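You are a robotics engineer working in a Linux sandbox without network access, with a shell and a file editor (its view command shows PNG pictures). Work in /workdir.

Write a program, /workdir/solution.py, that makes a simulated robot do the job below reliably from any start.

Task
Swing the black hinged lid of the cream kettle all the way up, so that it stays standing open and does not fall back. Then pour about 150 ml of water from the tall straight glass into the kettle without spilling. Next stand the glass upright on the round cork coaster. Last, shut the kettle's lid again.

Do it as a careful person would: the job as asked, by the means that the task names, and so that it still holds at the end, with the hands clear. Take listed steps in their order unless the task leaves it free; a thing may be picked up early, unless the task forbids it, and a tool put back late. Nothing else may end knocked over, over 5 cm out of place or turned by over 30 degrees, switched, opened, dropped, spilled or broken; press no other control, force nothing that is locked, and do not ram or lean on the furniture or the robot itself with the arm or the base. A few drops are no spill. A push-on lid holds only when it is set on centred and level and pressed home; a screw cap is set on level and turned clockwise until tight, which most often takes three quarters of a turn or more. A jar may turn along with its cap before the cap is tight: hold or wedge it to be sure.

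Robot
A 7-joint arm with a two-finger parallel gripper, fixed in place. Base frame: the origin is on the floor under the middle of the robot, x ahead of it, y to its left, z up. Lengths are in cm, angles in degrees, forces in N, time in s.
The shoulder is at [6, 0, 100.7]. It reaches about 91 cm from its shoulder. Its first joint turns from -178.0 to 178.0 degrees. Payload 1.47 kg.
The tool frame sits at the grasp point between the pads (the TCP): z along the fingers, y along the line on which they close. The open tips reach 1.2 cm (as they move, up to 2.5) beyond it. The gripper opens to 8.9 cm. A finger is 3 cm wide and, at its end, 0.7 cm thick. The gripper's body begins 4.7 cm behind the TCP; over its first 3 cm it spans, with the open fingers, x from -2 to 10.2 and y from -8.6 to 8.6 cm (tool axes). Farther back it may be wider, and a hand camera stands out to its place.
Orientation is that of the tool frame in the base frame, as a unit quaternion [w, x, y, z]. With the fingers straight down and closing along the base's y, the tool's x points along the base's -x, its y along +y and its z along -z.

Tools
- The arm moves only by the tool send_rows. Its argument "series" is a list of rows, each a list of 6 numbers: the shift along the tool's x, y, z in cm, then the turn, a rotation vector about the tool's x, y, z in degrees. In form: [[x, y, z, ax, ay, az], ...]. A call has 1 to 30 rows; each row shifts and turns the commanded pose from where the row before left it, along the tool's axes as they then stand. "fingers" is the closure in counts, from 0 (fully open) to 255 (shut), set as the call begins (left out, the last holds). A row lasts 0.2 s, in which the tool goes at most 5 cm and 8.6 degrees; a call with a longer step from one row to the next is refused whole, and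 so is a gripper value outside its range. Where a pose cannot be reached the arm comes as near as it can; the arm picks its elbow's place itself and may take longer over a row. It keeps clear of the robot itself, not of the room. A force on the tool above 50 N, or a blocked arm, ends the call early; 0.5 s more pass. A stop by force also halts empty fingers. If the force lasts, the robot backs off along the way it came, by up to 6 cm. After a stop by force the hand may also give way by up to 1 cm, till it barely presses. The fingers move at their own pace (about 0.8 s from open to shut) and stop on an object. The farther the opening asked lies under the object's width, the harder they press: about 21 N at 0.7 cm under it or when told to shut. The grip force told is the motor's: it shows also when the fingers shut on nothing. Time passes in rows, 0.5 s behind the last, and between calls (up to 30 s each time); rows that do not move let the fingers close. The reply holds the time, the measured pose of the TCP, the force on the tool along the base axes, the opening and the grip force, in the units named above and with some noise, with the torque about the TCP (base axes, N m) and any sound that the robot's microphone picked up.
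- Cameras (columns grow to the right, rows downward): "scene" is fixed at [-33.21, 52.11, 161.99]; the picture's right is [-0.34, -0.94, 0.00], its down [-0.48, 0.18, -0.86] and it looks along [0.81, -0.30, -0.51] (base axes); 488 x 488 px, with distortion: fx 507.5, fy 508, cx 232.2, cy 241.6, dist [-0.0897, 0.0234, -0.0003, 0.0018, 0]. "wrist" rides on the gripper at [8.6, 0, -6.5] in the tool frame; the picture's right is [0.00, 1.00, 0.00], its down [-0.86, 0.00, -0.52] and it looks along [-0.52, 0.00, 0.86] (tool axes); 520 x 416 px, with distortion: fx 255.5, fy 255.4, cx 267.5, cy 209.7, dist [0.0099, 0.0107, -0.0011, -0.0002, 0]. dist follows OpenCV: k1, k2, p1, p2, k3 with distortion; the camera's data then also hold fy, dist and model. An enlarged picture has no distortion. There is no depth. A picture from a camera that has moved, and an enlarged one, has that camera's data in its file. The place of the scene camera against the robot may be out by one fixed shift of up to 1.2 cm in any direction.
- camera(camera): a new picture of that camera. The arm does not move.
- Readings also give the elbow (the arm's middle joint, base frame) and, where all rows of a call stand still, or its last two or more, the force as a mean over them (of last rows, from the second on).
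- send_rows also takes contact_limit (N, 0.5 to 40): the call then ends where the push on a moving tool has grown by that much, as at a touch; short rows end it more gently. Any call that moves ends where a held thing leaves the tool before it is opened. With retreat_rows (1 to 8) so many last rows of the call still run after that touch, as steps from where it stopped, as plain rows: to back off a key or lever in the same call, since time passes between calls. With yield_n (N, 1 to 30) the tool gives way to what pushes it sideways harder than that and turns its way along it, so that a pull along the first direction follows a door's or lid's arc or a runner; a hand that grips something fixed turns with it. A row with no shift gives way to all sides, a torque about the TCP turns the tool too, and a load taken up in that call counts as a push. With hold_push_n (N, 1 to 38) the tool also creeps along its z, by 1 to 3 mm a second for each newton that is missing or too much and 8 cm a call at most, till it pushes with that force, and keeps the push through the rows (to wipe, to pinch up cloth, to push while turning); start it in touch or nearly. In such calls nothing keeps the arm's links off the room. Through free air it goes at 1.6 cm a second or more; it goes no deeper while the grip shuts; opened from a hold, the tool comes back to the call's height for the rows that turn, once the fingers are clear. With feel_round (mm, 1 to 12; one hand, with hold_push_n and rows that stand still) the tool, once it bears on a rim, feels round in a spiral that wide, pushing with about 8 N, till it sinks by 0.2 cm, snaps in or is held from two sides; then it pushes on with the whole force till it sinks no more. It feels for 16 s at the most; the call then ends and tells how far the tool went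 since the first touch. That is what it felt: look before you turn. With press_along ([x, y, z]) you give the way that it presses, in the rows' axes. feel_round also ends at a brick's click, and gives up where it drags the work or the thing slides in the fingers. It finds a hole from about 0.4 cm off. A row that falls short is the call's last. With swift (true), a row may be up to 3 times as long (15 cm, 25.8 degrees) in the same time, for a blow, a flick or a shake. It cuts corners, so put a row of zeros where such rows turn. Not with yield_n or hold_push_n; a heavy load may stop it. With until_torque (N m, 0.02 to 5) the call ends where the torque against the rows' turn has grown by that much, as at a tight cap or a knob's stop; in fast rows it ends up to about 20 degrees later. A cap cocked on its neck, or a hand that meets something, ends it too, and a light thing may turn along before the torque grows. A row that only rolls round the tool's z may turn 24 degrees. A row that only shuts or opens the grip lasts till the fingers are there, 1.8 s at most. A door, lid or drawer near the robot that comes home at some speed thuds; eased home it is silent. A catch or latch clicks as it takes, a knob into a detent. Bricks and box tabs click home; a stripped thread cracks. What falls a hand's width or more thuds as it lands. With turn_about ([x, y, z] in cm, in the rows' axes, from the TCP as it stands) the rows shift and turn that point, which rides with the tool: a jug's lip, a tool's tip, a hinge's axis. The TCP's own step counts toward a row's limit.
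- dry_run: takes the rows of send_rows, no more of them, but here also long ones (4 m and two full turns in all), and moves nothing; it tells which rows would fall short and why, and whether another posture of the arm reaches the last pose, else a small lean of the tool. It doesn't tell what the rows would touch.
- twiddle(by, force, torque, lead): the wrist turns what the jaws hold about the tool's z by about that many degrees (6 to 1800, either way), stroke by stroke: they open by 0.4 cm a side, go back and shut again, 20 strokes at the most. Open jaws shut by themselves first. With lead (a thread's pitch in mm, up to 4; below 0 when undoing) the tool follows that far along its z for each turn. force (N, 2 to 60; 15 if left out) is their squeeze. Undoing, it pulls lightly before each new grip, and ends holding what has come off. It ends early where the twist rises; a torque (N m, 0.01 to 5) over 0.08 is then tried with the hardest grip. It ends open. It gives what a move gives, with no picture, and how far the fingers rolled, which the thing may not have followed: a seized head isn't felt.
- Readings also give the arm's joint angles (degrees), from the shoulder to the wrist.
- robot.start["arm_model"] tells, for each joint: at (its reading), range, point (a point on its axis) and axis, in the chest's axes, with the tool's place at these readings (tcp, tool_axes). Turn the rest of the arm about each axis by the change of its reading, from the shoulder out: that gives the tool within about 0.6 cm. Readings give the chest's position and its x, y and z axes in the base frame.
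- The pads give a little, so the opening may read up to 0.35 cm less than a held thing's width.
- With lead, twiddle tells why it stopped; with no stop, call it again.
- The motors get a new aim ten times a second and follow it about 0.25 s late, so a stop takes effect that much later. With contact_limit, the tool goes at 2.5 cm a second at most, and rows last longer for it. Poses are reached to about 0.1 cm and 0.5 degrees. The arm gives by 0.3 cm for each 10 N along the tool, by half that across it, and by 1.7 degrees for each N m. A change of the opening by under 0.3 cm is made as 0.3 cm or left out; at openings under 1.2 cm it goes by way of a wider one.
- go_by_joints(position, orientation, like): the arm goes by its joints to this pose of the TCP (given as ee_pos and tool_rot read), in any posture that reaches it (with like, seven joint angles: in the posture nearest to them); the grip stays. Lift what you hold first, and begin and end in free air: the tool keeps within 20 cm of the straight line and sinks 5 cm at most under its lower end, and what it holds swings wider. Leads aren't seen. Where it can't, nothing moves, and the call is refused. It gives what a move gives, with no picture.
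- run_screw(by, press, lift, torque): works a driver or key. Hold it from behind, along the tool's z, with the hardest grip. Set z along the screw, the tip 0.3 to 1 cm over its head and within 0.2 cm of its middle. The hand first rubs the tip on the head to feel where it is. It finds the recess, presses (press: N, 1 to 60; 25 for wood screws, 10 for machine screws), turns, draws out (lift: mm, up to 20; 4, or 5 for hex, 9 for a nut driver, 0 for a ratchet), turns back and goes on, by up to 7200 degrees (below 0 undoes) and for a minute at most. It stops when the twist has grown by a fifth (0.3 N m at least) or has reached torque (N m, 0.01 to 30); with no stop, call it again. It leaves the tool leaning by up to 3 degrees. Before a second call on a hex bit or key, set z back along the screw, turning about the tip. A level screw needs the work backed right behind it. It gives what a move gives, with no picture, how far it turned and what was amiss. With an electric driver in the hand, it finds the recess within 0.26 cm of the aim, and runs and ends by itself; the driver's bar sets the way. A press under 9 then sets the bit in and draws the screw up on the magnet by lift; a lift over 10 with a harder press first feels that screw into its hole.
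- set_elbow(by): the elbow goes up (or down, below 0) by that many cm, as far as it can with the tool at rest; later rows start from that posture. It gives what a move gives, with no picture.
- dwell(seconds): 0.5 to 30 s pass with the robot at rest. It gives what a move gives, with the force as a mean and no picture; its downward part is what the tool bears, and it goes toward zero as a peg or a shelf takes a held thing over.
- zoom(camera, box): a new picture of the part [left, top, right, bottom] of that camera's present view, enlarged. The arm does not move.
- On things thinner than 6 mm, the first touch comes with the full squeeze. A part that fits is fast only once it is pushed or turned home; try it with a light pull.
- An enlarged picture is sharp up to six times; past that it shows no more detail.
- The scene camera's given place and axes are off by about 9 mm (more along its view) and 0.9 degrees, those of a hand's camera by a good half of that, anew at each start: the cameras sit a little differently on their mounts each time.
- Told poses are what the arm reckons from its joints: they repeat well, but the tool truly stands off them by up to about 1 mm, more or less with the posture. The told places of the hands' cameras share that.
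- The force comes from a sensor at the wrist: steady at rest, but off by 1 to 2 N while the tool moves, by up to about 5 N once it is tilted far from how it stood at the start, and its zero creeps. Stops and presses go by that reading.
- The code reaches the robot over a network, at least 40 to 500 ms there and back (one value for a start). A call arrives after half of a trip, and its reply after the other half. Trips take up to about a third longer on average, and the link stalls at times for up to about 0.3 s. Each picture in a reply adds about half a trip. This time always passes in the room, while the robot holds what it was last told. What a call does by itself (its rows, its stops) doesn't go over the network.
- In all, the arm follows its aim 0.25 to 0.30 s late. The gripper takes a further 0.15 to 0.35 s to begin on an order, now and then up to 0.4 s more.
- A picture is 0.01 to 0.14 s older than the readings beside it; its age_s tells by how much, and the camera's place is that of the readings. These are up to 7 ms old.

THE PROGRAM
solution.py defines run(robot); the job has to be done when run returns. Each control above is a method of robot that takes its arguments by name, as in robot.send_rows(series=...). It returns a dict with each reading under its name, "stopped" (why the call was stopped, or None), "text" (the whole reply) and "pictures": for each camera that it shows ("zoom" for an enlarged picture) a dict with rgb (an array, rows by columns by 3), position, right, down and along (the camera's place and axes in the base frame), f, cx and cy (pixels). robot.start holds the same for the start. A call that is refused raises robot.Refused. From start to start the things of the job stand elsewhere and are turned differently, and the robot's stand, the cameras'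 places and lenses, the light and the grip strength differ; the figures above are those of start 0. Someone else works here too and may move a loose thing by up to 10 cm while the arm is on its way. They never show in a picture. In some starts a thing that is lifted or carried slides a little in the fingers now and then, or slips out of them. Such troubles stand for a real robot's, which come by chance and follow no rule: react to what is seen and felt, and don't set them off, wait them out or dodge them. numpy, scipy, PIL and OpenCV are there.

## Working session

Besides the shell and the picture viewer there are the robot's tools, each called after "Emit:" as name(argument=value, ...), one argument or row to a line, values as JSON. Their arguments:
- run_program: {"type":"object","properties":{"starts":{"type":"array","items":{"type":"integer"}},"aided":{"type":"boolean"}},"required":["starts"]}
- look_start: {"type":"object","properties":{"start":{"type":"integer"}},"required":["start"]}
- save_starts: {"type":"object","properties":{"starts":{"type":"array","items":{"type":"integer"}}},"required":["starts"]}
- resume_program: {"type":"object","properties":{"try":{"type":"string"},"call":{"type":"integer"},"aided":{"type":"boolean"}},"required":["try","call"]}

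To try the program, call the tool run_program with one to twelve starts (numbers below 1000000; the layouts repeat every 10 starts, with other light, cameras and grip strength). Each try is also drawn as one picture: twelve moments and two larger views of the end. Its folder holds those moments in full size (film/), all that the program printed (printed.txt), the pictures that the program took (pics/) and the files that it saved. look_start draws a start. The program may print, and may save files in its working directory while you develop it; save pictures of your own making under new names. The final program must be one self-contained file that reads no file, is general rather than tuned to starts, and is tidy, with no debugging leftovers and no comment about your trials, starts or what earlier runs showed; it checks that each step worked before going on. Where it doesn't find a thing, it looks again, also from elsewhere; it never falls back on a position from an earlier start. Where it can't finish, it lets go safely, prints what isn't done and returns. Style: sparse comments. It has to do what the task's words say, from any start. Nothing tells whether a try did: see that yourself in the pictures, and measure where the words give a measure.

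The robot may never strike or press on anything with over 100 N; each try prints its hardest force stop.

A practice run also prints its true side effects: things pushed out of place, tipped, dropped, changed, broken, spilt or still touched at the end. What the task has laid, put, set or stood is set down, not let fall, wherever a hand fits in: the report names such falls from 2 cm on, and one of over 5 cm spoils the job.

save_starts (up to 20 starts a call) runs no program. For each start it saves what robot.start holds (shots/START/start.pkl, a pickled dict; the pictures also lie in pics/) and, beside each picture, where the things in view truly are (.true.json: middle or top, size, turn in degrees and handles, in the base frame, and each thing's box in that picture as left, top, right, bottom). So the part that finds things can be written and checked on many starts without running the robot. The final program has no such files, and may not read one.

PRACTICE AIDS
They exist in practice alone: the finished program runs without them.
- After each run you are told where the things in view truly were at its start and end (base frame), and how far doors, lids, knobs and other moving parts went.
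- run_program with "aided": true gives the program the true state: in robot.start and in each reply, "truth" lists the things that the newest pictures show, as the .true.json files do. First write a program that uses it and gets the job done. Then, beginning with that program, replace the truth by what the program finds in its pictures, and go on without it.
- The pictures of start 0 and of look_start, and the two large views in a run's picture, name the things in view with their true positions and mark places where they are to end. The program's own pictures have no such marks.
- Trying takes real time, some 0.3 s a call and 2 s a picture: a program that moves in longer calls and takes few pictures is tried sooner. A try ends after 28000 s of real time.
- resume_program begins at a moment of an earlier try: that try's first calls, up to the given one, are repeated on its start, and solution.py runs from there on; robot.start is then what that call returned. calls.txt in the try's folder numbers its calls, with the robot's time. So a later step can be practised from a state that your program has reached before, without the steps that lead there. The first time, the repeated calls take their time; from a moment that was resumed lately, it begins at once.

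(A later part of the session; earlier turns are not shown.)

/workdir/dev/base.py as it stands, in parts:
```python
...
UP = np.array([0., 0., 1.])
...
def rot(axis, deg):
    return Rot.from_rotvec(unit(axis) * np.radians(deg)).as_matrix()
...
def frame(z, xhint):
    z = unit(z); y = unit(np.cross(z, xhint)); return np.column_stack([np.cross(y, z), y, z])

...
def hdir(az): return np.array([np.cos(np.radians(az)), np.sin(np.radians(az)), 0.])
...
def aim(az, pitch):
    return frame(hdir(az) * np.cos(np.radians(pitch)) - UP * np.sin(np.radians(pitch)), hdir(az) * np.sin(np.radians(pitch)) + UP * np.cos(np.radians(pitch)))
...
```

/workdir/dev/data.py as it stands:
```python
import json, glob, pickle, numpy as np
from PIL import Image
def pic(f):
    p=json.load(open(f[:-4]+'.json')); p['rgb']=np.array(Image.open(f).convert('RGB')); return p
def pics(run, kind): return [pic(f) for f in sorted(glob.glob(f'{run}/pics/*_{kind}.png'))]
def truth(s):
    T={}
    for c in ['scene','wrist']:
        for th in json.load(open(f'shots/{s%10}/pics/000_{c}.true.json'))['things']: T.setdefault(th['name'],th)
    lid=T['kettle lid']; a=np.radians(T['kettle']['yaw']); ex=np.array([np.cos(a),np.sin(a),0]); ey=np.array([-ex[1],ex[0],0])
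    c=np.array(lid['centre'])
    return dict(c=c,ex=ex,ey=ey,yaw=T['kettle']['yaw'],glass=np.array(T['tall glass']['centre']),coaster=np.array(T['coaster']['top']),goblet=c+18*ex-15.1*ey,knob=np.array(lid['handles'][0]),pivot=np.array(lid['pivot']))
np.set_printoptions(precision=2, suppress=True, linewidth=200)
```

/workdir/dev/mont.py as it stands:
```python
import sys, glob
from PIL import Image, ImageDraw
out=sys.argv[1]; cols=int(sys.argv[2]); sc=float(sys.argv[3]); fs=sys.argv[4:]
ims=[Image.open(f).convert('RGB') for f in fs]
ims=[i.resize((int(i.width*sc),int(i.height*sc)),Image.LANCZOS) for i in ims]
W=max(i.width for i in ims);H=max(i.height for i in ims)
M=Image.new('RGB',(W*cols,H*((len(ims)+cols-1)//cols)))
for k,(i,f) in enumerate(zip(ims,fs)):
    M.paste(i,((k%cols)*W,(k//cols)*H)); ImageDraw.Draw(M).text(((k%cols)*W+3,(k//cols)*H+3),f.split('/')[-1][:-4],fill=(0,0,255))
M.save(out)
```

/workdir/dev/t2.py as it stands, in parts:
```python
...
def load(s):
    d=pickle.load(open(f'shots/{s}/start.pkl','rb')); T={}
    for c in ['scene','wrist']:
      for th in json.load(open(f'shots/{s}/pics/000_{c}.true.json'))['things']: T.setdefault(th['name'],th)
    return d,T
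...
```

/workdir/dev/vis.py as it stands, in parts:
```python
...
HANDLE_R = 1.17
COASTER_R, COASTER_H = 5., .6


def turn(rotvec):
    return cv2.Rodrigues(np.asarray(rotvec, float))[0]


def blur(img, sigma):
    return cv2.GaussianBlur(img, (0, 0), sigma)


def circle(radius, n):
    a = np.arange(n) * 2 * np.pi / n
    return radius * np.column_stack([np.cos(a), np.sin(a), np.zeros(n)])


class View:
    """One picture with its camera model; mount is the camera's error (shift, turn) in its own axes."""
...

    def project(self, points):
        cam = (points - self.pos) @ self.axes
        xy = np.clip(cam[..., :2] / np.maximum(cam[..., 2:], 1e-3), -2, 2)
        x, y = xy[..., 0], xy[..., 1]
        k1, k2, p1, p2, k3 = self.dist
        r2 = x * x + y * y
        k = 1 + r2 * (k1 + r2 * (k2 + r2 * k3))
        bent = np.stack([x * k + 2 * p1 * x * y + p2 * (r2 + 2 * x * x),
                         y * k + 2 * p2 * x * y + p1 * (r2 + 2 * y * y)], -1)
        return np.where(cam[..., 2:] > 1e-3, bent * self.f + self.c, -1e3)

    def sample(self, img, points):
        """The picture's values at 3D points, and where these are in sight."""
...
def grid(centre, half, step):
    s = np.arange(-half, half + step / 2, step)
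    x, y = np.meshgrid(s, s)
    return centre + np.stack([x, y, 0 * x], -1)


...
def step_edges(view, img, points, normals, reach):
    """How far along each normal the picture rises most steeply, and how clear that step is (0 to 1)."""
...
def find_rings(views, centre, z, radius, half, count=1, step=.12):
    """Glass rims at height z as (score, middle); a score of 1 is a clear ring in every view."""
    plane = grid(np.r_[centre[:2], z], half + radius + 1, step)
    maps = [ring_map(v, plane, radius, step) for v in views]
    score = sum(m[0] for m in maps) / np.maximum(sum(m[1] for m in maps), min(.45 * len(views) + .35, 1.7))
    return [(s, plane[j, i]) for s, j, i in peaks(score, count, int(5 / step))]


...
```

View /workdir/start0/pics/000_scene.png

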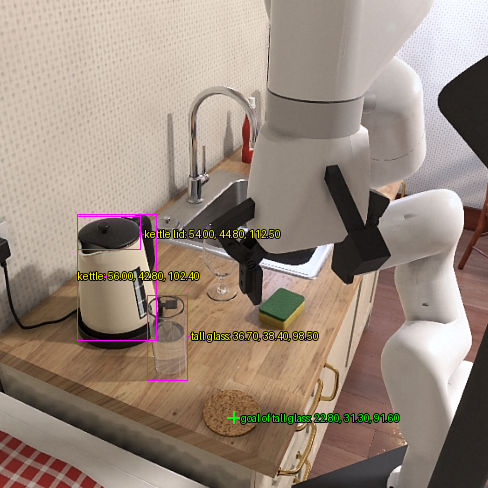

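```bash
cd /workdir; P=runs/006_start0/pics; python3 dev/mont.py /tmp/m.png 3 1 $P/016_wrist.png $P/018_wrist.png $P/024_wrist.png $P/028_zoom.png $P/090_zoom.png $P/103_zoom.png $P/061_wrist.png $P/080_wrist.png $P/081_zoom.png; cat $P/028_zoom.json; cut -c1-200 runs/006_start0/printed.txt | head -60
```

```text
{"position": [33.83, 37.25, 113.27], "right": [0.3628, -0.9318, 0.0072], "down": [-0.7241, -0.2868, -0.6273], "along": [0.5866, 0.2223, -0.7788], "f": 494.1, "cx": 264.6, "cy": 58.2, "age_s": 0.04}t=26.2 ee_pos=[42.48, 33.73, 122.45] wrist_force=[-0.2, 0.2, -0.4] wrist_torque=[0.06, -0.05, -0.05] width=8.89 grasp_force=0.0 joint angles=[18.9, -33.6, 25.8, 135.9, 64.4, 8.2, -52.3] elbow=[-6.31, 
t=28.6 ee_pos=[29.21, 35.53, 110.98] wrist_force=[-0.2, -0.2, -0.5] wrist_torque=[0.07, -0.07, 0.0] width=8.89 grasp_force=0.1 joint angles=[84.8, -8.8, 8.3, 136.8, 96.5, -62.9, -56.3] elbow=[5.31, 0.
t=30.7 ee_pos=[29.34, 35.4, 99.03] wrist_force=[-0.1, -0.2, -0.5] wrist_torque=[0.06, -0.07, 0.01] width=8.89 grasp_force=0.1 joint angles=[83.1, 6.5, 10.2, 150.0, 81.6, -65.8, -25.6] elbow=[6.09, 8.5
t=35.1 ee_pos=[36.76, 38.29, 99.04] wrist_force=[-0.2, -0.1, -0.3] wrist_torque=[0.05, -0.05, -0.01] width=8.89 grasp_force=0.0 joint angles=[75.7, 11.2, 4.3, 142.8, 70.3, -59.4, -26.9] elbow=[8.31, 1
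empty 38.9 [-0.18, -0.08, -0.35] [0.06, -0.06, 0.0] [ 76.  11.   4. 143.  70. -59. -27.] 8.89
full 48.0 [-0.2, -0.13, -5.2] [0.06, -0.07, -0.01] [ 76.   5.   5. 140.  76. -57. -37.] 6.12
t=51.9 ee_pos=[38.47, 43.63, 121.46] wrist_force=[-0.2, -0.4, -5.6] wrist_torque=[0.1, -0.07, 0.0] width=6.12 grasp_force=21.1 joint angles=[79.7, -10.2, -7.4, 110.5, 111.8, -29.2, -105.8] elbow=[6.61
t=54.5 ee_pos=[47.26, 51.72, 121.16] wrist_force=[-0.5, 0.1, -4.9] wrist_torque=[0.04, -0.04, -0.06] width=6.12 grasp_force=21.0 joint angles=[65.2, 13.7, -5.6, 77.3, 143.9, -24.5, -140.0] elbow=[11.4
upright 60.3 [-0.35, -0.07, -5.2] [0.06, -0.05, -0.02] [  65.   14.   -6.   77.  144.  -24. -140.] 6.12
40 67.6 [-0.44, 0.1, -5.25] [-0.01, -0.09, -0.1] [   1.   14.   55.   88.  176.   -9. -146.] 6.12
40 70.4 [-0.44, 0.11, -5.27] [-0.01, -0.09, -0.08] [   1.   14.   55.   88.  176.   -9. -146.] 6.12
(array([ 0.03, -0.03, -0.11]), array([-0.08, -0.07, -0.02])) {'name': 'tall glass', 'centre': [47.2, 51.7, 118.1], 'size': [6.4, 6.2, 15.0], 'yaw': 41.0, 'tilt': 40, 'foot_top_z': [110.2, 126.0]}
50 78.3 [-0.38, -0.09, -5.28] [0.03, -0.1, -0.07] [  -8.   15.   67.   93.  156.   -5. -118.] 6.12
50 81.1 [-0.38, -0.07, -5.31] [0.01, -0.08, -0.03] [  -8.   15.   67.   93.  156.   -5. -118.] 6.12
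(array([ 0.03, -0.07, -0.06]), array([-0.14, -0.  ,  0.01])) {'name': 'tall glass', 'centre': [46.9, 52.1, 118.0], 'size': [6.4, 6.2, 15.0], 'yaw': 42.0, 'tilt': 50, 'foot_top_z': [110.6, 125.4]}
55 87.4 [-0.29, 0.19, -5.42] [0.02, -0.1, -0.05] [ -11.   15.   71.   94.  154.   -3. -112.] 6.12
55 90.2 [-0.28, 0.16, -5.45] [0.02, -0.1, -0.04] [ -11.   15.   71.   94.  154.   -3. -112.] 6.12
(array([ 0.  , -0.02, -0.07]), array([-0.43,  0.02, -0.13])) {'name': 'tall glass', 'centre': [46.8, 52.2, 117.9], 'size': [6.4, 6.2, 15.0], 'yaw': 42.0, 'tilt': 55, 'foot_top_z': [110.9, 125.0]}
60 96.2 [-0.33, 0.06, -5.28] [0.03, -0.1, -0.06] [ -15.   16.   75.   96.  155.   -0. -109.] 6.12
60 99.0 [-0.34, 0.01, -5.28] [0.01, -0.09, -0.08] [ -15.   16.   75.   96.  155.   -0. -109.] 6.12
(array([-0.06, -0.09, -0.12]), array([-0.35,  0.02, -0.11])) {'name': 'tall glass', 'centre': [46.6, 52.3, 118.0], 'size': [6.4, 6.2, 15.0], 'yaw': 42.0, 'tilt': 60, 'foot_top_z': [111.3, 124.6]}
64 105.1 [-0.39, -0.01, -5.29] [0.03, -0.1, -0.04] [ -17.   16.   76.   97.  152.    2. -103.] 6.12
64 107.9 [-0.39, 0.0, -5.3] [0.02, -0.1, -0.06] [ -17.   16.   76.   97.  152.    2. -103.] 6.12
(array([ 0.01, -0.04, -0.08]), array([-0.37,  0.02, -0.04])) {'name': 'tall glass', 'centre': [46.6, 52.4, 118.0], 'size': [6.4, 6.2, 15.0], 'yaw': 43.0, 'tilt': 64, 'foot_top_z': [111.7, 124.3]}
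68 113.6 [-0.37, 0.0, -5.2] [0.03, -0.1, -0.07] [ -19.   17.   78.   98.  153.    4. -101.] 6.12
68 116.4 [-0.37, 0.0, -5.17] [0.02, -0.09, -0.07] [ -19.   17.   78.   98.  153.    4. -101.] 6.12
(array([ 0.  , -0.02, -0.07]), array([-0.27, -0.12,  0.1 ])) {'name': 'tall glass', 'centre': [46.6, 52.4, 118.0], 'size': [6.4, 6.2, 15.0], 'yaw': 43.0, 'tilt': 68, 'foot_top_z': [112.1, 124.0]}
70 121.5 [-0.3, -0.02, -4.88] [0.03, -0.1, -0.02] [ -20.   18.   79.   99.  154.    5. -100.] 6.12
70 124.3 [-0.3, -0.04, -4.86] [0.04, -0.1, -0.06] [ -20.   18.   79.   99.  154.    5. -100.] 6.12
(array([ 0.02, -0.01, -0.1 ]), array([-0.17, -0.11, -0.05])) {'name': 'tall glass', 'centre': [46.6, 52.4, 118.0], 'size': [6.4, 6.2, 15.0], 'yaw': 43.0, 'tilt': 70, 'foot_top_z': [112.3, 123.7]}
72 129.8 [-0.4, -0.03, -4.66] [0.01, -0.09, -0.07] [-21.  18.  80. 100. 154.   6. -99.] 6.12
72 132.6 [-0.43, -0.03, -4.56] [0.02, -0.09, -0.09] [-21.  18.  80. 100. 154.   6. -99.] 6.12
(array([-0.04, -0.02, -0.07]), array([0.03, 0.15, 0.03])) {'name': 'tall glass', 'centre': [46.6, 52.3, 118.0], 'size': [6.4, 6.2, 15.0], 'yaw': 43.0, 'tilt': 72, 'foot_top_z': [112.6, 123.5]}
upright 144.4 [-1.47, 1.2, -4.64] [0.05, -0.04, -0.02] [  35.   15.   35.   82.  118.  -30. -120.] 6.12
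rest 156.0 [-0.12, -0.03, -4.33] [0.05, -0.03, 0.02] [ 40.   7.  41. 140.  76. -60. -38.] 6.12
rest 159.8 [-0.09, -0.05, -4.3] [0.04, -0.04, -0.01] [ 40.   7.  41. 140.  76. -60. -38.] 6.12
STOPPED stopped in row 15: the force on the tool changed by as much as was asked; the commanded pose now lies on the row's line, as far along as the tool got
stopped=stopped in row 15: the force on the tool changed by as much as was asked; the commanded pose now lies on the row's line, as far along as the tool got t=163.6 ee_pos=[36.7, 38.34, 99.1] wrist_f
empty 169.9 [0.0, -0.05, -0.31] [0.04, -0.04, -0.01] [ 41.  14.  40. 142.  69. -66. -30.] 8.89
```

View /tmp/m.png

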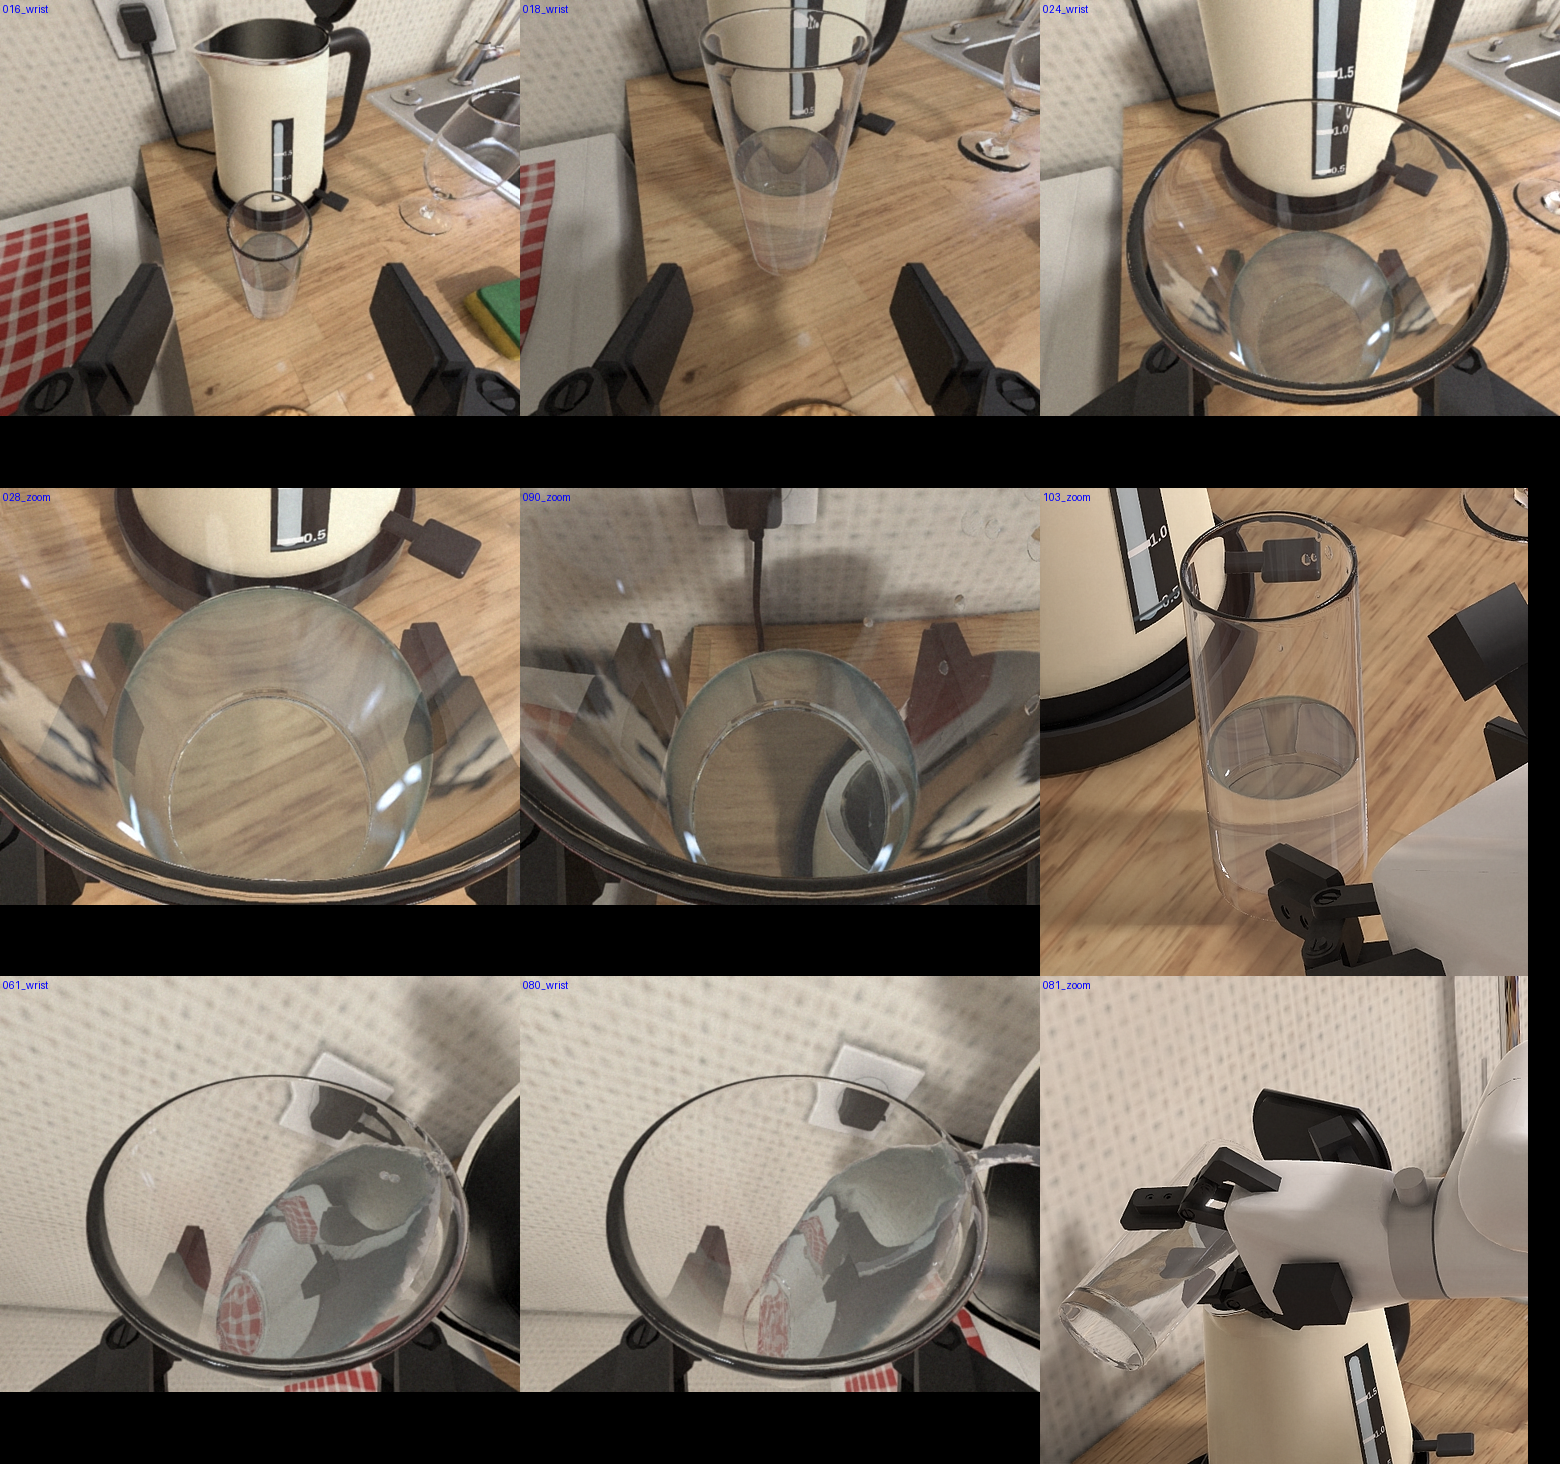

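```bash
cd /workdir; cat > dev/t7.py <<'E'
import sys; sys.path.insert(0,'dev')
from data import *; from vis import *
ims=[]
for s in (1,2,3,4,7,6):
    p=pic(f'shots/{s}/pics/000_scene.png'); v=View(p); im=p['rgb'].copy()
    for xy,col in (((-15,18),(255,0,0)),((6,0),(0,255,0)),((-15,0),(0,0,255))):
        uv=v.project(np.array([[*xy,z] for z in range(70,170,10)],float))
        for u in uv: cv2.circle(im,tuple(int(a) for a in u),2,col,-1)
    ims.append(im)
Image.fromarray(np.vstack([np.hstack(ims[:3]),np.hstack(ims[3:])])).save('/tmp/m.png')
E
python3 dev/t7.py; grep -h -i -E "short|reach" runs/008_start4/calls.txt runs/008_start4/printed.txt | head; sed -n 1,14p runs/008_start4/printed.txt | cut -c1-200
```

```text
start 3.6 [-0.01, -0.01, 0.03] [0.01, 0.0, 0.0]
[ 86. -18.   3.  89.   2.  79.  -1.] (array([0., 0., 0.]), array([0., 0., 0.])) [0.0, 0.3, 0.0]
[ 77. -18.   9.  89.   4.  79.  62.] (array([-0.03, -0.06,  0.02]), array([-0.01, -0.17,  0.16])) [-0.2, 0.3, -0.2]
[ 94. -18.  -3.  89.  -2.  79. -64.] (array([ 0.01, -0.04, -0.01]), array([-0.  , -0.06,  0.2 ])) [0.1, 0.3, -0.1]
[152. -34. -22. 114. -51.  66.  39.] (array([4.97, 0.3 , 1.67]), array([ -8.16, -11.79,  17.81])) [0.4, 0.4, 0.0]
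[176. -22. -89.  70.   3.  75. -49.] (array([0.55, 9.17, 6.67]), array([ -8.1 , -12.21,  15.59])) [0.3, 0.3, 0.1]
[114. -43. -25. 133. -11.  28. -19.] (array([3.72, 5.26, 5.14]), array([ -7.82, -12.23,  15.26])) [-0.1, 0.3, 0.1]
[119.   2. -27.  82.   0.  58. -18.] (array([-1.  ,  4.49,  2.11]), array([ -7.9 , -12.25,  15.79])) [-0.1, 0.4, -0.1]
[114.  15. -26.  71.   8.  59. -20.] (array([-2.32,  4.14,  1.34]), array([ -7.72, -12.22,  15.72])) [0.4, 0.4, 0.4]
up 36.2 [-0.05, 0.24, 0.15] [-0.05, -0.01, -0.01]
up 41.8 [-0.04, 0.22, 0.16] [-0.04, 0.0, 0.0]
up 47.4 [-0.02, 0.23, 0.15] [-0.04, 0.0, 0.01]
up 53.0 [-0.04, 0.21, 0.19] [-0.06, -0.02, -0.01]
40 58.6 [0.06, 0.26, 0.32] [-0.07, 0.0, 0.04]
```

View /tmp/m.png

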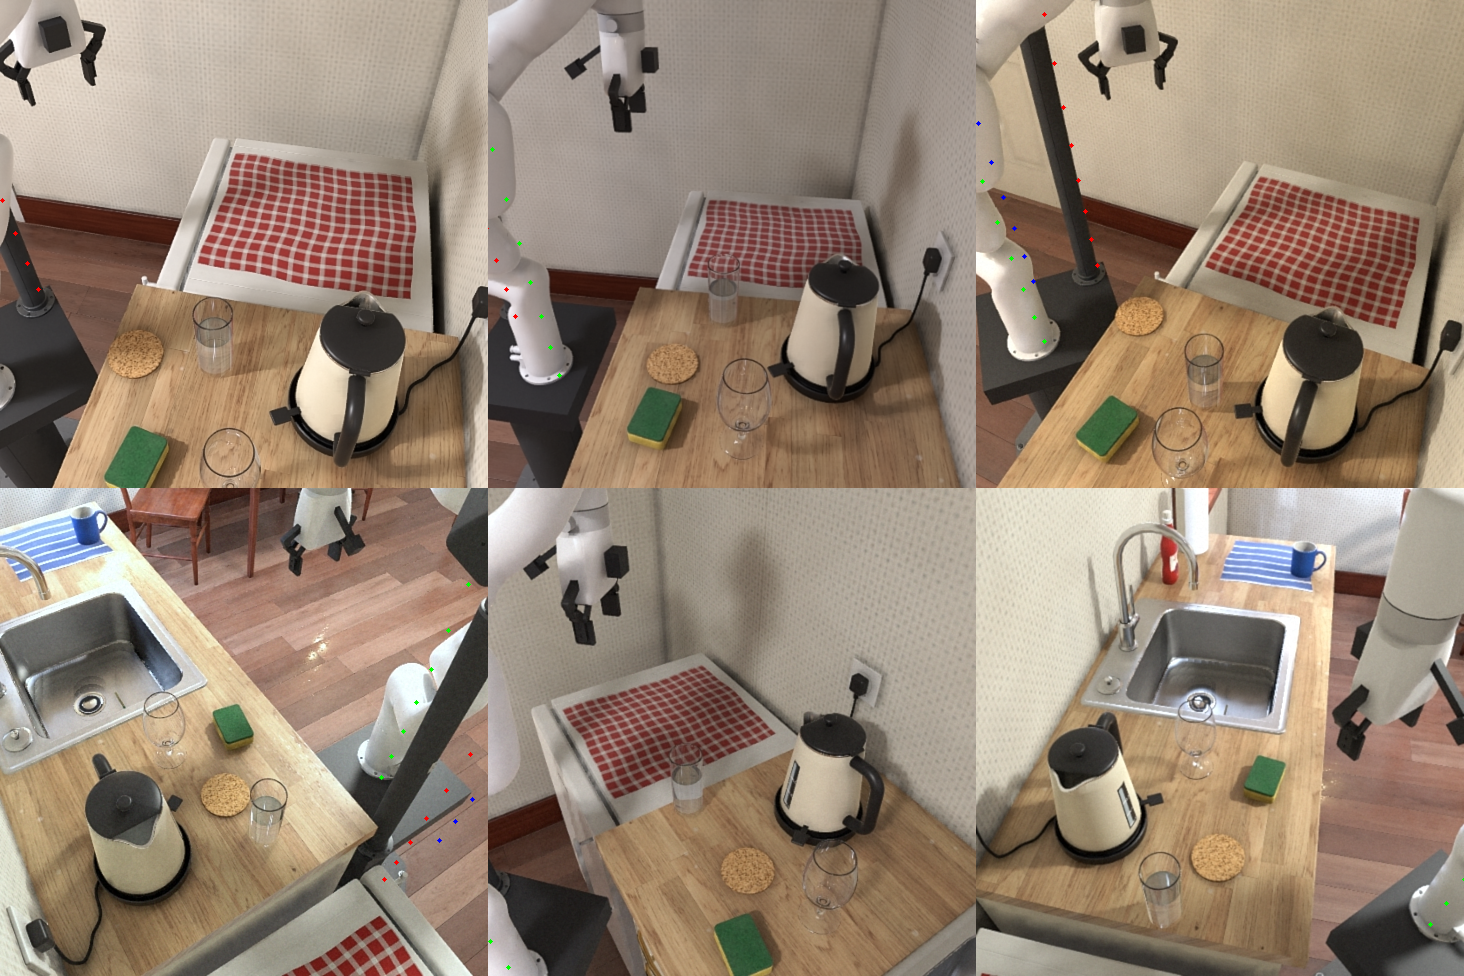

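```bash
cd /workdir; cat > dev/t8.py <<'E'
import sys; sys.path.insert(0,'dev')
from data import *; from vis import *
obs={3:[(64,40),(111,262)],4:[(478,132),(385,322)],1:[(15,240),(33,297)]}
V={s:View(pic(f'shots/{s}/pics/000_scene.png')) for s in obs}
def f(x):
    out=[];k=2
    for s in obs:
        for uv in obs[s]:
            out+=list(V[s].project(np.array([[x[0],x[1],x[k]]]))[0]-uv);k+=1
    return out
r=least_squares(f,[-15,18,120,70,140,90,90,70]);print(r.x,r.fun)
for s in range(10):
    T=truth(s); S=np.array([6,0,0.])
    f=lambda p:np.array([(p-T['c'])@T['ex'],(p-T['c'])@T['ey']])
    print(s,T['yaw'],'sh',f(S),'mast',f(np.r_[r.x[:2],0]),'glass',f(T['glass']),np.hypot(*(T['glass']-S)[:2]).round(),'coaster',f(T['coaster']),np.hypot(*(T['coaster']-S)[:2]).round())
E
python3 dev/t8.py
```

```text
[ -5.92  16.   138.8   81.35 137.68  87.34  96.77  78.64] [ 0.5  -0.11  3.22 -0.76  0.92  0.45 -1.52 -0.79 -3.89  1.62  1.11 -0.47]
0 -45.0 sh [ -2.26 -65.62] mast [-22.   -62.74] glass [ -7.71 -16.76] 49.0 coaster [-12.52 -31.61] 36.0
1 -45.0 sh [  2.69 -70.57] mast [-17.05 -67.69] glass [ -4.24 -22.49] 49.0 coaster [ -2.97 -36.91] 34.0
2 -90.0 sh [ -6.6 -63.9] mast [-22.6  -75.82] glass [-10.9 -21.6] 43.0 coaster [  3.2 -29.8] 35.0
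3 -45.0 sh [ -2.26 -65.62] mast [-22.   -62.74] glass [  3.39 -17.68] 48.0 coaster [ -7.78 -37.48] 29.0
4 0.0 sh [ -0.5 -64.9] mast [-12.42 -48.9 ] glass [ -7.6 -22.3] 43.0 coaster [  3.3 -20.2] 45.0
5 -45.0 sh [ -2.26 -65.62] mast [-22.   -62.74] glass [ -7.21 -21.5 ] 44.0 coaster [  3.54 -25.46] 41.0
6 -45.0 sh [  2.69 -70.57] mast [-17.05 -67.69] glass [-15.2 -16.9] 57.0 coaster [ -2.9  -23.83] 47.0
7 -45.0 sh [ -7.35 -65.62] mast [-27.09 -62.74] glass [-15.63 -22.13] 44.0 coaster [  3.89 -20.44] 47.0
8 -45.0 sh [ -2.33 -70.64] mast [-22.07 -67.76] glass [ -7.14 -38.25] 33.0 coaster [ -3.89 -23.97] 47.0
9 -45.0 sh [ -7.35 -65.62] mast [-27.09 -62.74] glass [ -3.61 -37.41] 28.0 coaster [  7.14 -16.48] 51.0
```

```bash
cd /workdir; cat > dev/t9.py <<'E'
import sys; sys.path.insert(0,'dev')
from base import *
from scipy.spatial import cKDTree
np.set_printoptions(precision=1, suppress=True, linewidth=200)
a=np.linspace(0,2*np.pi,120)
K=[np.c_[r*np.cos(a),r*np.sin(a),z+0*a] for z in np.arange(-14,.3,.3) for r in [6.1-.075*z]]+[np.c_[r*np.cos(a),r*np.sin(a),.2+0*a] for r in np.arange(.3,6.1,.3)]
K+=[np.array([[-5-3.3*t*(1+z/4.5),s*3.2*(1-t),z+.3] for t in np.linspace(0,1,15) for s in (-1,0,1) for z in np.arange(-4,.1,.3)])]
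K=cKDTree(np.vstack(K))
L=np.array([[x-6.17,y,z] for x in np.arange(-4.3,6,.3) for y in np.arange(-6,6,.3) for z in (-.6,.3) if x*x+y*y<35]); L=cKDTree(L@rot([0,1,0],82).T+[6.17,0,.5])
def box(xs,ys,zs): return np.array([[x,y,z] for x in np.linspace(*xs,5) for y in np.linspace(*ys,3) for z in np.linspace(*zs,6)])
H=np.vstack([box((-1.5,1.5),(3.1,4.),(-1.5,2.2)),box((-1.6,1.6),(4,5.2),(-3,-1.5)),box((-1.6,1.6),(5,6.6),(-5,-3)),box((-1.6,1.6),(5,7.8),(-8,-5)),box((-3.8,3.8),(0,5.8),(-15,-5))]); H=np.vstack([H,H*[1,-1,1],box((7.1,10.2),(-1.2,1.2),(-8,-5))])
def clear(th,h,off,lx,ly,below=7):
    R0=aim(90+off,20); ey=hdir(90+off); ex=hdir(off); Q=rot(ey,th); u=Q@UP
    lip=np.array([lx,ly,h]); p=lip-3.15*Q@ex-below*u
    G=np.vstack([p+np.c_[3.15*np.cos(a[::4]),3.15*np.sin(a[::4]),z+0*a[::4]]@Q.T for z in np.linspace(below-15,below,16)])
    P=np.vstack([p+H@(Q@R0).T,G])
    return K.query(P)[0].min(),L.query(P)[0].min()
ths=[0,10,20,30,40,50,55,60,65,70,75,80,85,90]
print(ths)
for off,lx,ly in [(0,-2.5,0),(0,-2.5,-1),(0,-2.5,-1.5),(10,-2.5,-1),(15,-2.5,-1),(0,-3,-1)]:
    hs=[];lc=[]
    for th in ths:
        h=20
        while clear(th,h-.25,off,lx,ly)[0]>1.7 and h>2: h-=.25
        hs.append(h); lc.append(clear(th,h,off,lx,ly)[1])
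    print(off,lx,ly,np.array(hs),'lid',np.array(lc)[6:])
E
python3 dev/t9.py
```

```text
[0, 10, 20, 30, 40, 50, 55, 60, 65, 70, 75, 80, 85, 90]
0 -2.5 0 [17.  16.8 16.  13.5 10.2  9.5  9.   8.5  8.   7.8  7.5  7.   6.5  5.8] lid [4.4 3.6 2.9 2.4 2.  1.8 1.7 1.4]
0 -2.5 -1 [17.  16.8 16.  13.5 10.   9.   8.5  8.   7.8  7.5  7.   6.5  5.2  4.8] lid [4.2 3.5 3.  2.6 2.1 1.9 1.8 1.5]
0 -2.5 -1.5 [17.  16.8 16.  13.   9.8  8.5  8.2  7.8  7.5  7.2  6.5  5.5  4.8  4.5] lid [4.2 3.6 3.1 2.7 2.2 2.  1.9 1.6]
10 -2.5 -1 [17.  16.8 16.  12.2 10.   9.2  8.8  8.2  8.   7.5  7.2  6.8  6.   4.8] lid [3.8 3.  2.4 1.7 1.4 1.3 1.1 0.9]
15 -2.5 -1 [17.  16.8 16.  11.5 10.   9.2  8.8  8.2  8.   7.8  7.2  6.8  6.   4.8] lid [3.6 2.8 2.1 1.5 1.1 1.  0.8 0.7]
0 -3 -1 [17.  16.8 16.  12.5  9.8  8.8  8.2  8.   7.8  7.2  6.8  5.5  4.8  4.5] lid [4.5 4.  3.5 3.  2.6 2.5 2.4 2.1]
```

```bash
cd /workdir; cat > dev/t10.py <<'E'
import sys; sys.path.insert(0,'dev')
from data import *; from vis import *
M=pickle.load(open('dev/mounts008.pkl','rb'))[0][0]; print(M)
p=pic('runs/006_start0/pics/024_wrist.png'); v=View(p,M)
k=3; im=cv2.resize(p['rgb'],None,fx=k,fy=k,interpolation=cv2.INTER_CUBIC)
g=np.array([36.74,38.33,106.])
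for z in np.arange(105.4,106.5,.15): print(round(z,2),find_rings([v],g,z,3.05,1.5,step=.05))
for r,z,col in ((3.12,106,(255,0,0)),(2.88,106,(0,255,0)),(2.88,100.3,(0,0,255))):
    for u in v.project(np.r_[g[:2],z]+circle(r,60)): cv2.circle(im,tuple(int(round((a+.5)*k-.5)) for a in u),2,col,-1)
Image.fromarray(im[250:,200:1500]).save('/tmp/m.png')
E
python3 dev/t10.py
```

```text
[-0.14  0.1  -0.13  0.07 -0.2   0.06]
105.4 [(0.22928842902183533, array([ 37.74,  38.18, 105.4 ]))]
105.55 [(0.28160524368286133, array([ 37.54,  38.73, 105.55]))]
105.7 [(0.3302006125450134, array([ 37.19,  38.23, 105.7 ]))]
105.85 [(0.3633755147457123, array([ 37.04,  38.38, 105.85]))]
106.0 [(0.8139336109161377, array([ 36.69,  38.38, 106.  ]))]
106.15 [(0.4773629605770111, array([ 36.39,  38.43, 106.15]))]
106.3 [(0.4061179459095001, array([ 36.39,  37.98, 106.3 ]))]
106.45 [(0.28778037428855896, array([ 36.24,  37.73, 106.45]))]
```

View /tmp/m.png

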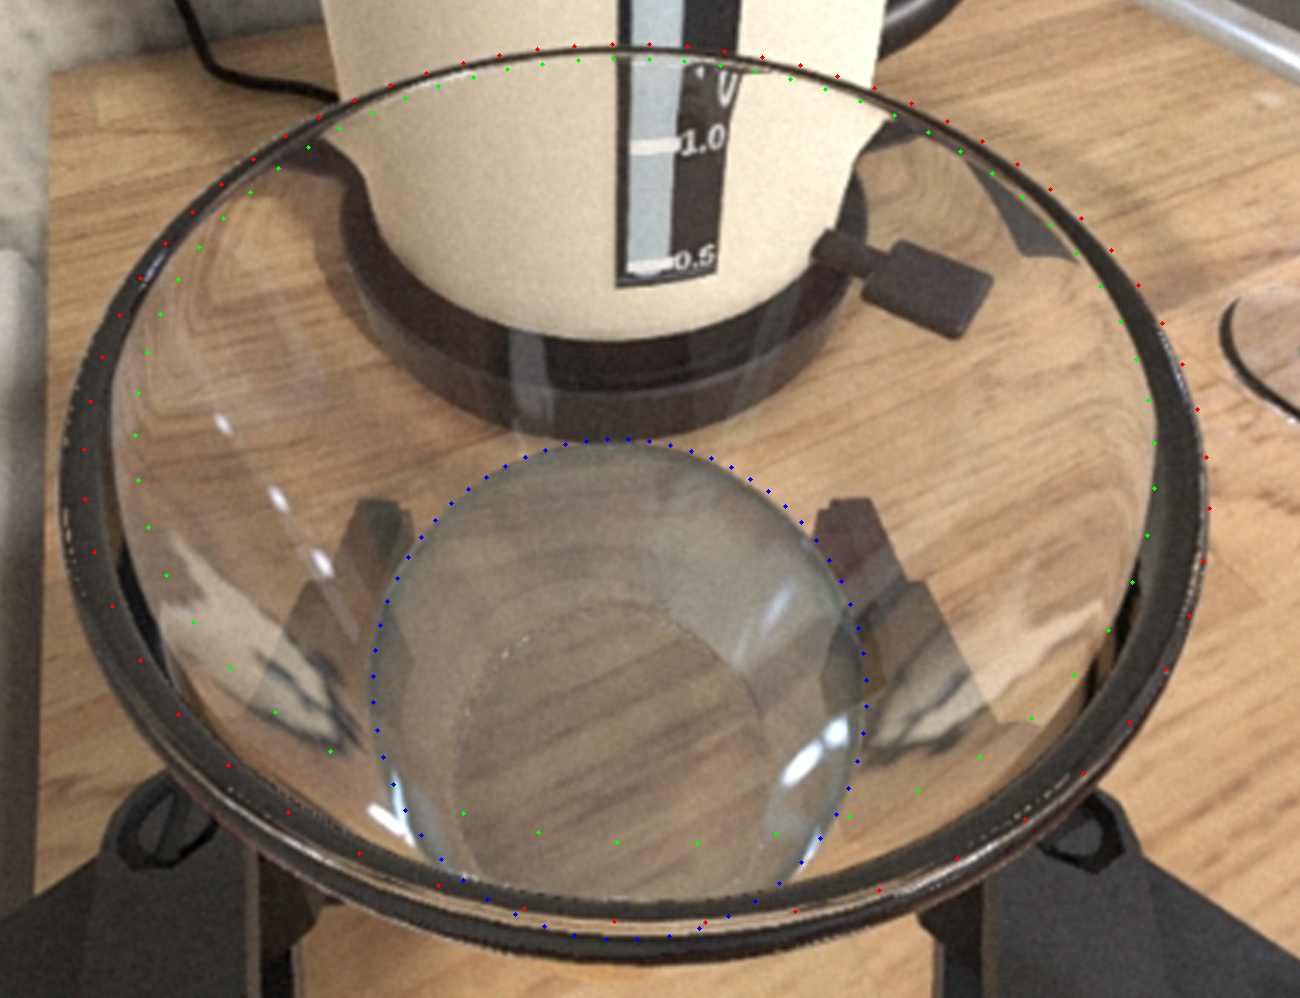

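```bash
cd /workdir; python3 - <<'E'
s=open('dev/vis.py').read()
s=s.replace("COASTER_R, COASTER_H = 5., .6\n","COASTER_R, COASTER_H = 5., .6\nGLASS_H, GLASS_R, BORE_R, BORE_DEPTH = 15., 3.17, 2.9, 13.8\n")
s+='''

def fit_circle(view, img, centre, axis, radius, reaches, may_lean):
    """Refines a circle, darker inside than outside: its middle, its axis and the share of it that fits."""
    def ring(x):
        lean = turn(np.r_[x[3:], 0] * may_lean)
        out = circle(1, 90) @ (lean @ frame(axis, [1, 0, 0])).T
        return x[:3] + radius * out, out, lean @ axis

    x = np.r_[centre, 0, 0]
    for reach in reaches:
        points, out, _ = ring(x)
        s, clear, seen = step_edges(view, img, points, out, reach)
        edge = view.project(points + s[:, None] * out)
        along = np.roll(view.project(points), 1, 0) - np.roll(view.project(points), -1, 0)
        normal = along[:, ::-1] * [1, -1] / (np.linalg.norm(along, axis=1, keepdims=True) + 1e-6)
        normal *= np.linalg.norm(points - view.pos, axis=1, keepdims=True) / view.f[0]

        def misfit(x):
            return ((view.project(ring(x)[0]) - edge) * normal).sum(1)

        x = least_squares(lambda x: np.r_[misfit(x) * clear, .1 * x[3:]], x, loss='cauchy', f_scale=reach / 6).x
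    return x[:3], ring(x)[2], ((np.abs(misfit(x)) < .06) & (clear > .3)).sum() / max(seen.sum(), 45)


def find_held_rim(view, near):
    """The rim of the glass between the fingers: its middle, its axis and the quality of the fit."""
    _, centre = max((find_rings([view], near, near[2] + dz, GLASS_R - .1, 1.8, step=.08)[0]
                     for dz in np.arange(-4.5, 1.3, .15)), key=lambda found: found[0])
    return fit_circle(view, view.grey, centre, UP, GLASS_R, (.6, .4, .25, .15), True)


def find_water(view, rim, axis):
    """The middle of the water's surface, seen through the mouth as a disc that is bluer than its surroundings."""
    log = np.log(blur(view.rgb, 1.2) + 10)
    warm = log[..., 0] - log[..., 2]
    view.keep_only(rim + circle(BORE_R - .15, 40) @ frame(axis, [1, 0, 0]).T)
    shifts = grid(np.zeros(3), .45, .09).reshape(-1, 3)
    middles = (rim - np.arange(1, BORE_DEPTH, .12)[:, None, None] * axis + shifts).reshape(-1, 1, 3)
    (inner, seen), (outer, _) = (view.sample(warm, middles + circle(BORE_R + d, 48)) for d in (-.12, .12))
    score = (np.clip(outer - inner, -.12, .12) * seen).sum(1)
    centre, _, quality = fit_circle(view, 100 + 150 * warm, middles[score.argmax(), 0], UP, BORE_R, (.25, .15, .15), False)
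    return centre, quality
'''
s=s.replace('''    def project(self, points):''','''    def keep_only(self, outline):
        inside = np.zeros_like(self.free)
        self.free *= cv2.fillConvexPoly(inside, cv2.convexHull(self.project(outline).astype(np.int32)), 1)

    def project(self, points):''')
s=s.replace('''def blur(img''','''def frame(z, x_hint):
    y = np.cross(z, x_hint)
    y = y / np.linalg.norm(y)
    return np.column_stack([np.cross(y, z), y, z])


def blur(img''')
open('dev/vis.py','w').write(s)
E
cat > dev/t11.py <<'E'
import sys,time; sys.path.insert(0,'dev')
from data import *; from vis import *
M=pickle.load(open('dev/mounts008.pkl','rb'))[0][0]
P='runs/006_start0/pics/'
for a,b in (('024_wrist','024_wrist'),('034_wrist','034_wrist'),('089_wrist','089_wrist'),('089_wrist','090_zoom'),('092_wrist','092_wrist')):
    v=View(pic(P+a+'.png'),M); h=v.axes[:,2]*[1,1,0]; h/=np.linalg.norm(h)
    near=v.pos+3.17*h-3.3*UP; t=time.time()
    rim,ax,q=find_held_rim(v,near); t1=time.time()
    w,qw=find_water(View(pic(P+b+'.png'),M),rim,ax)
    print(a,b,rim-near,ax.round(3),round(q,2),w-rim,round(qw,2),round(t1-t,2),round(time.time()-t1,2))
E
python3 dev/t11.py
```

```text
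024_wrist 024_wrist [-0.99 -1.5   0.17] [-0.1  -0.33  0.94] 0.28 [ 1.12  1.38 -5.92] 0.52 0.72 0.2
034_wrist 034_wrist [-0.07  0.02 -0.07] [-0.06  0.03  1.  ] 0.23 [ 0.2  -0.12 -5.69] 0.54 0.66 0.15
089_wrist 089_wrist [-0.05 -0.06 -0.1 ] [-0.05  0.    1.  ] 0.3 [ 0.16  0.04 -8.67] 0.72 0.67 0.15
089_wrist 090_zoom [-0.05 -0.06 -0.1 ] [-0.05  0.    1.  ] 0.3 [ 0.15  0.02 -8.63] 0.76 0.67 0.19
092_wrist 092_wrist [ 0.12 -0.02 -0.11] [-0.01  0.    1.  ] 0.44 [-0.06 -0.05 -8.59] 0.73 0.69 0.15
```

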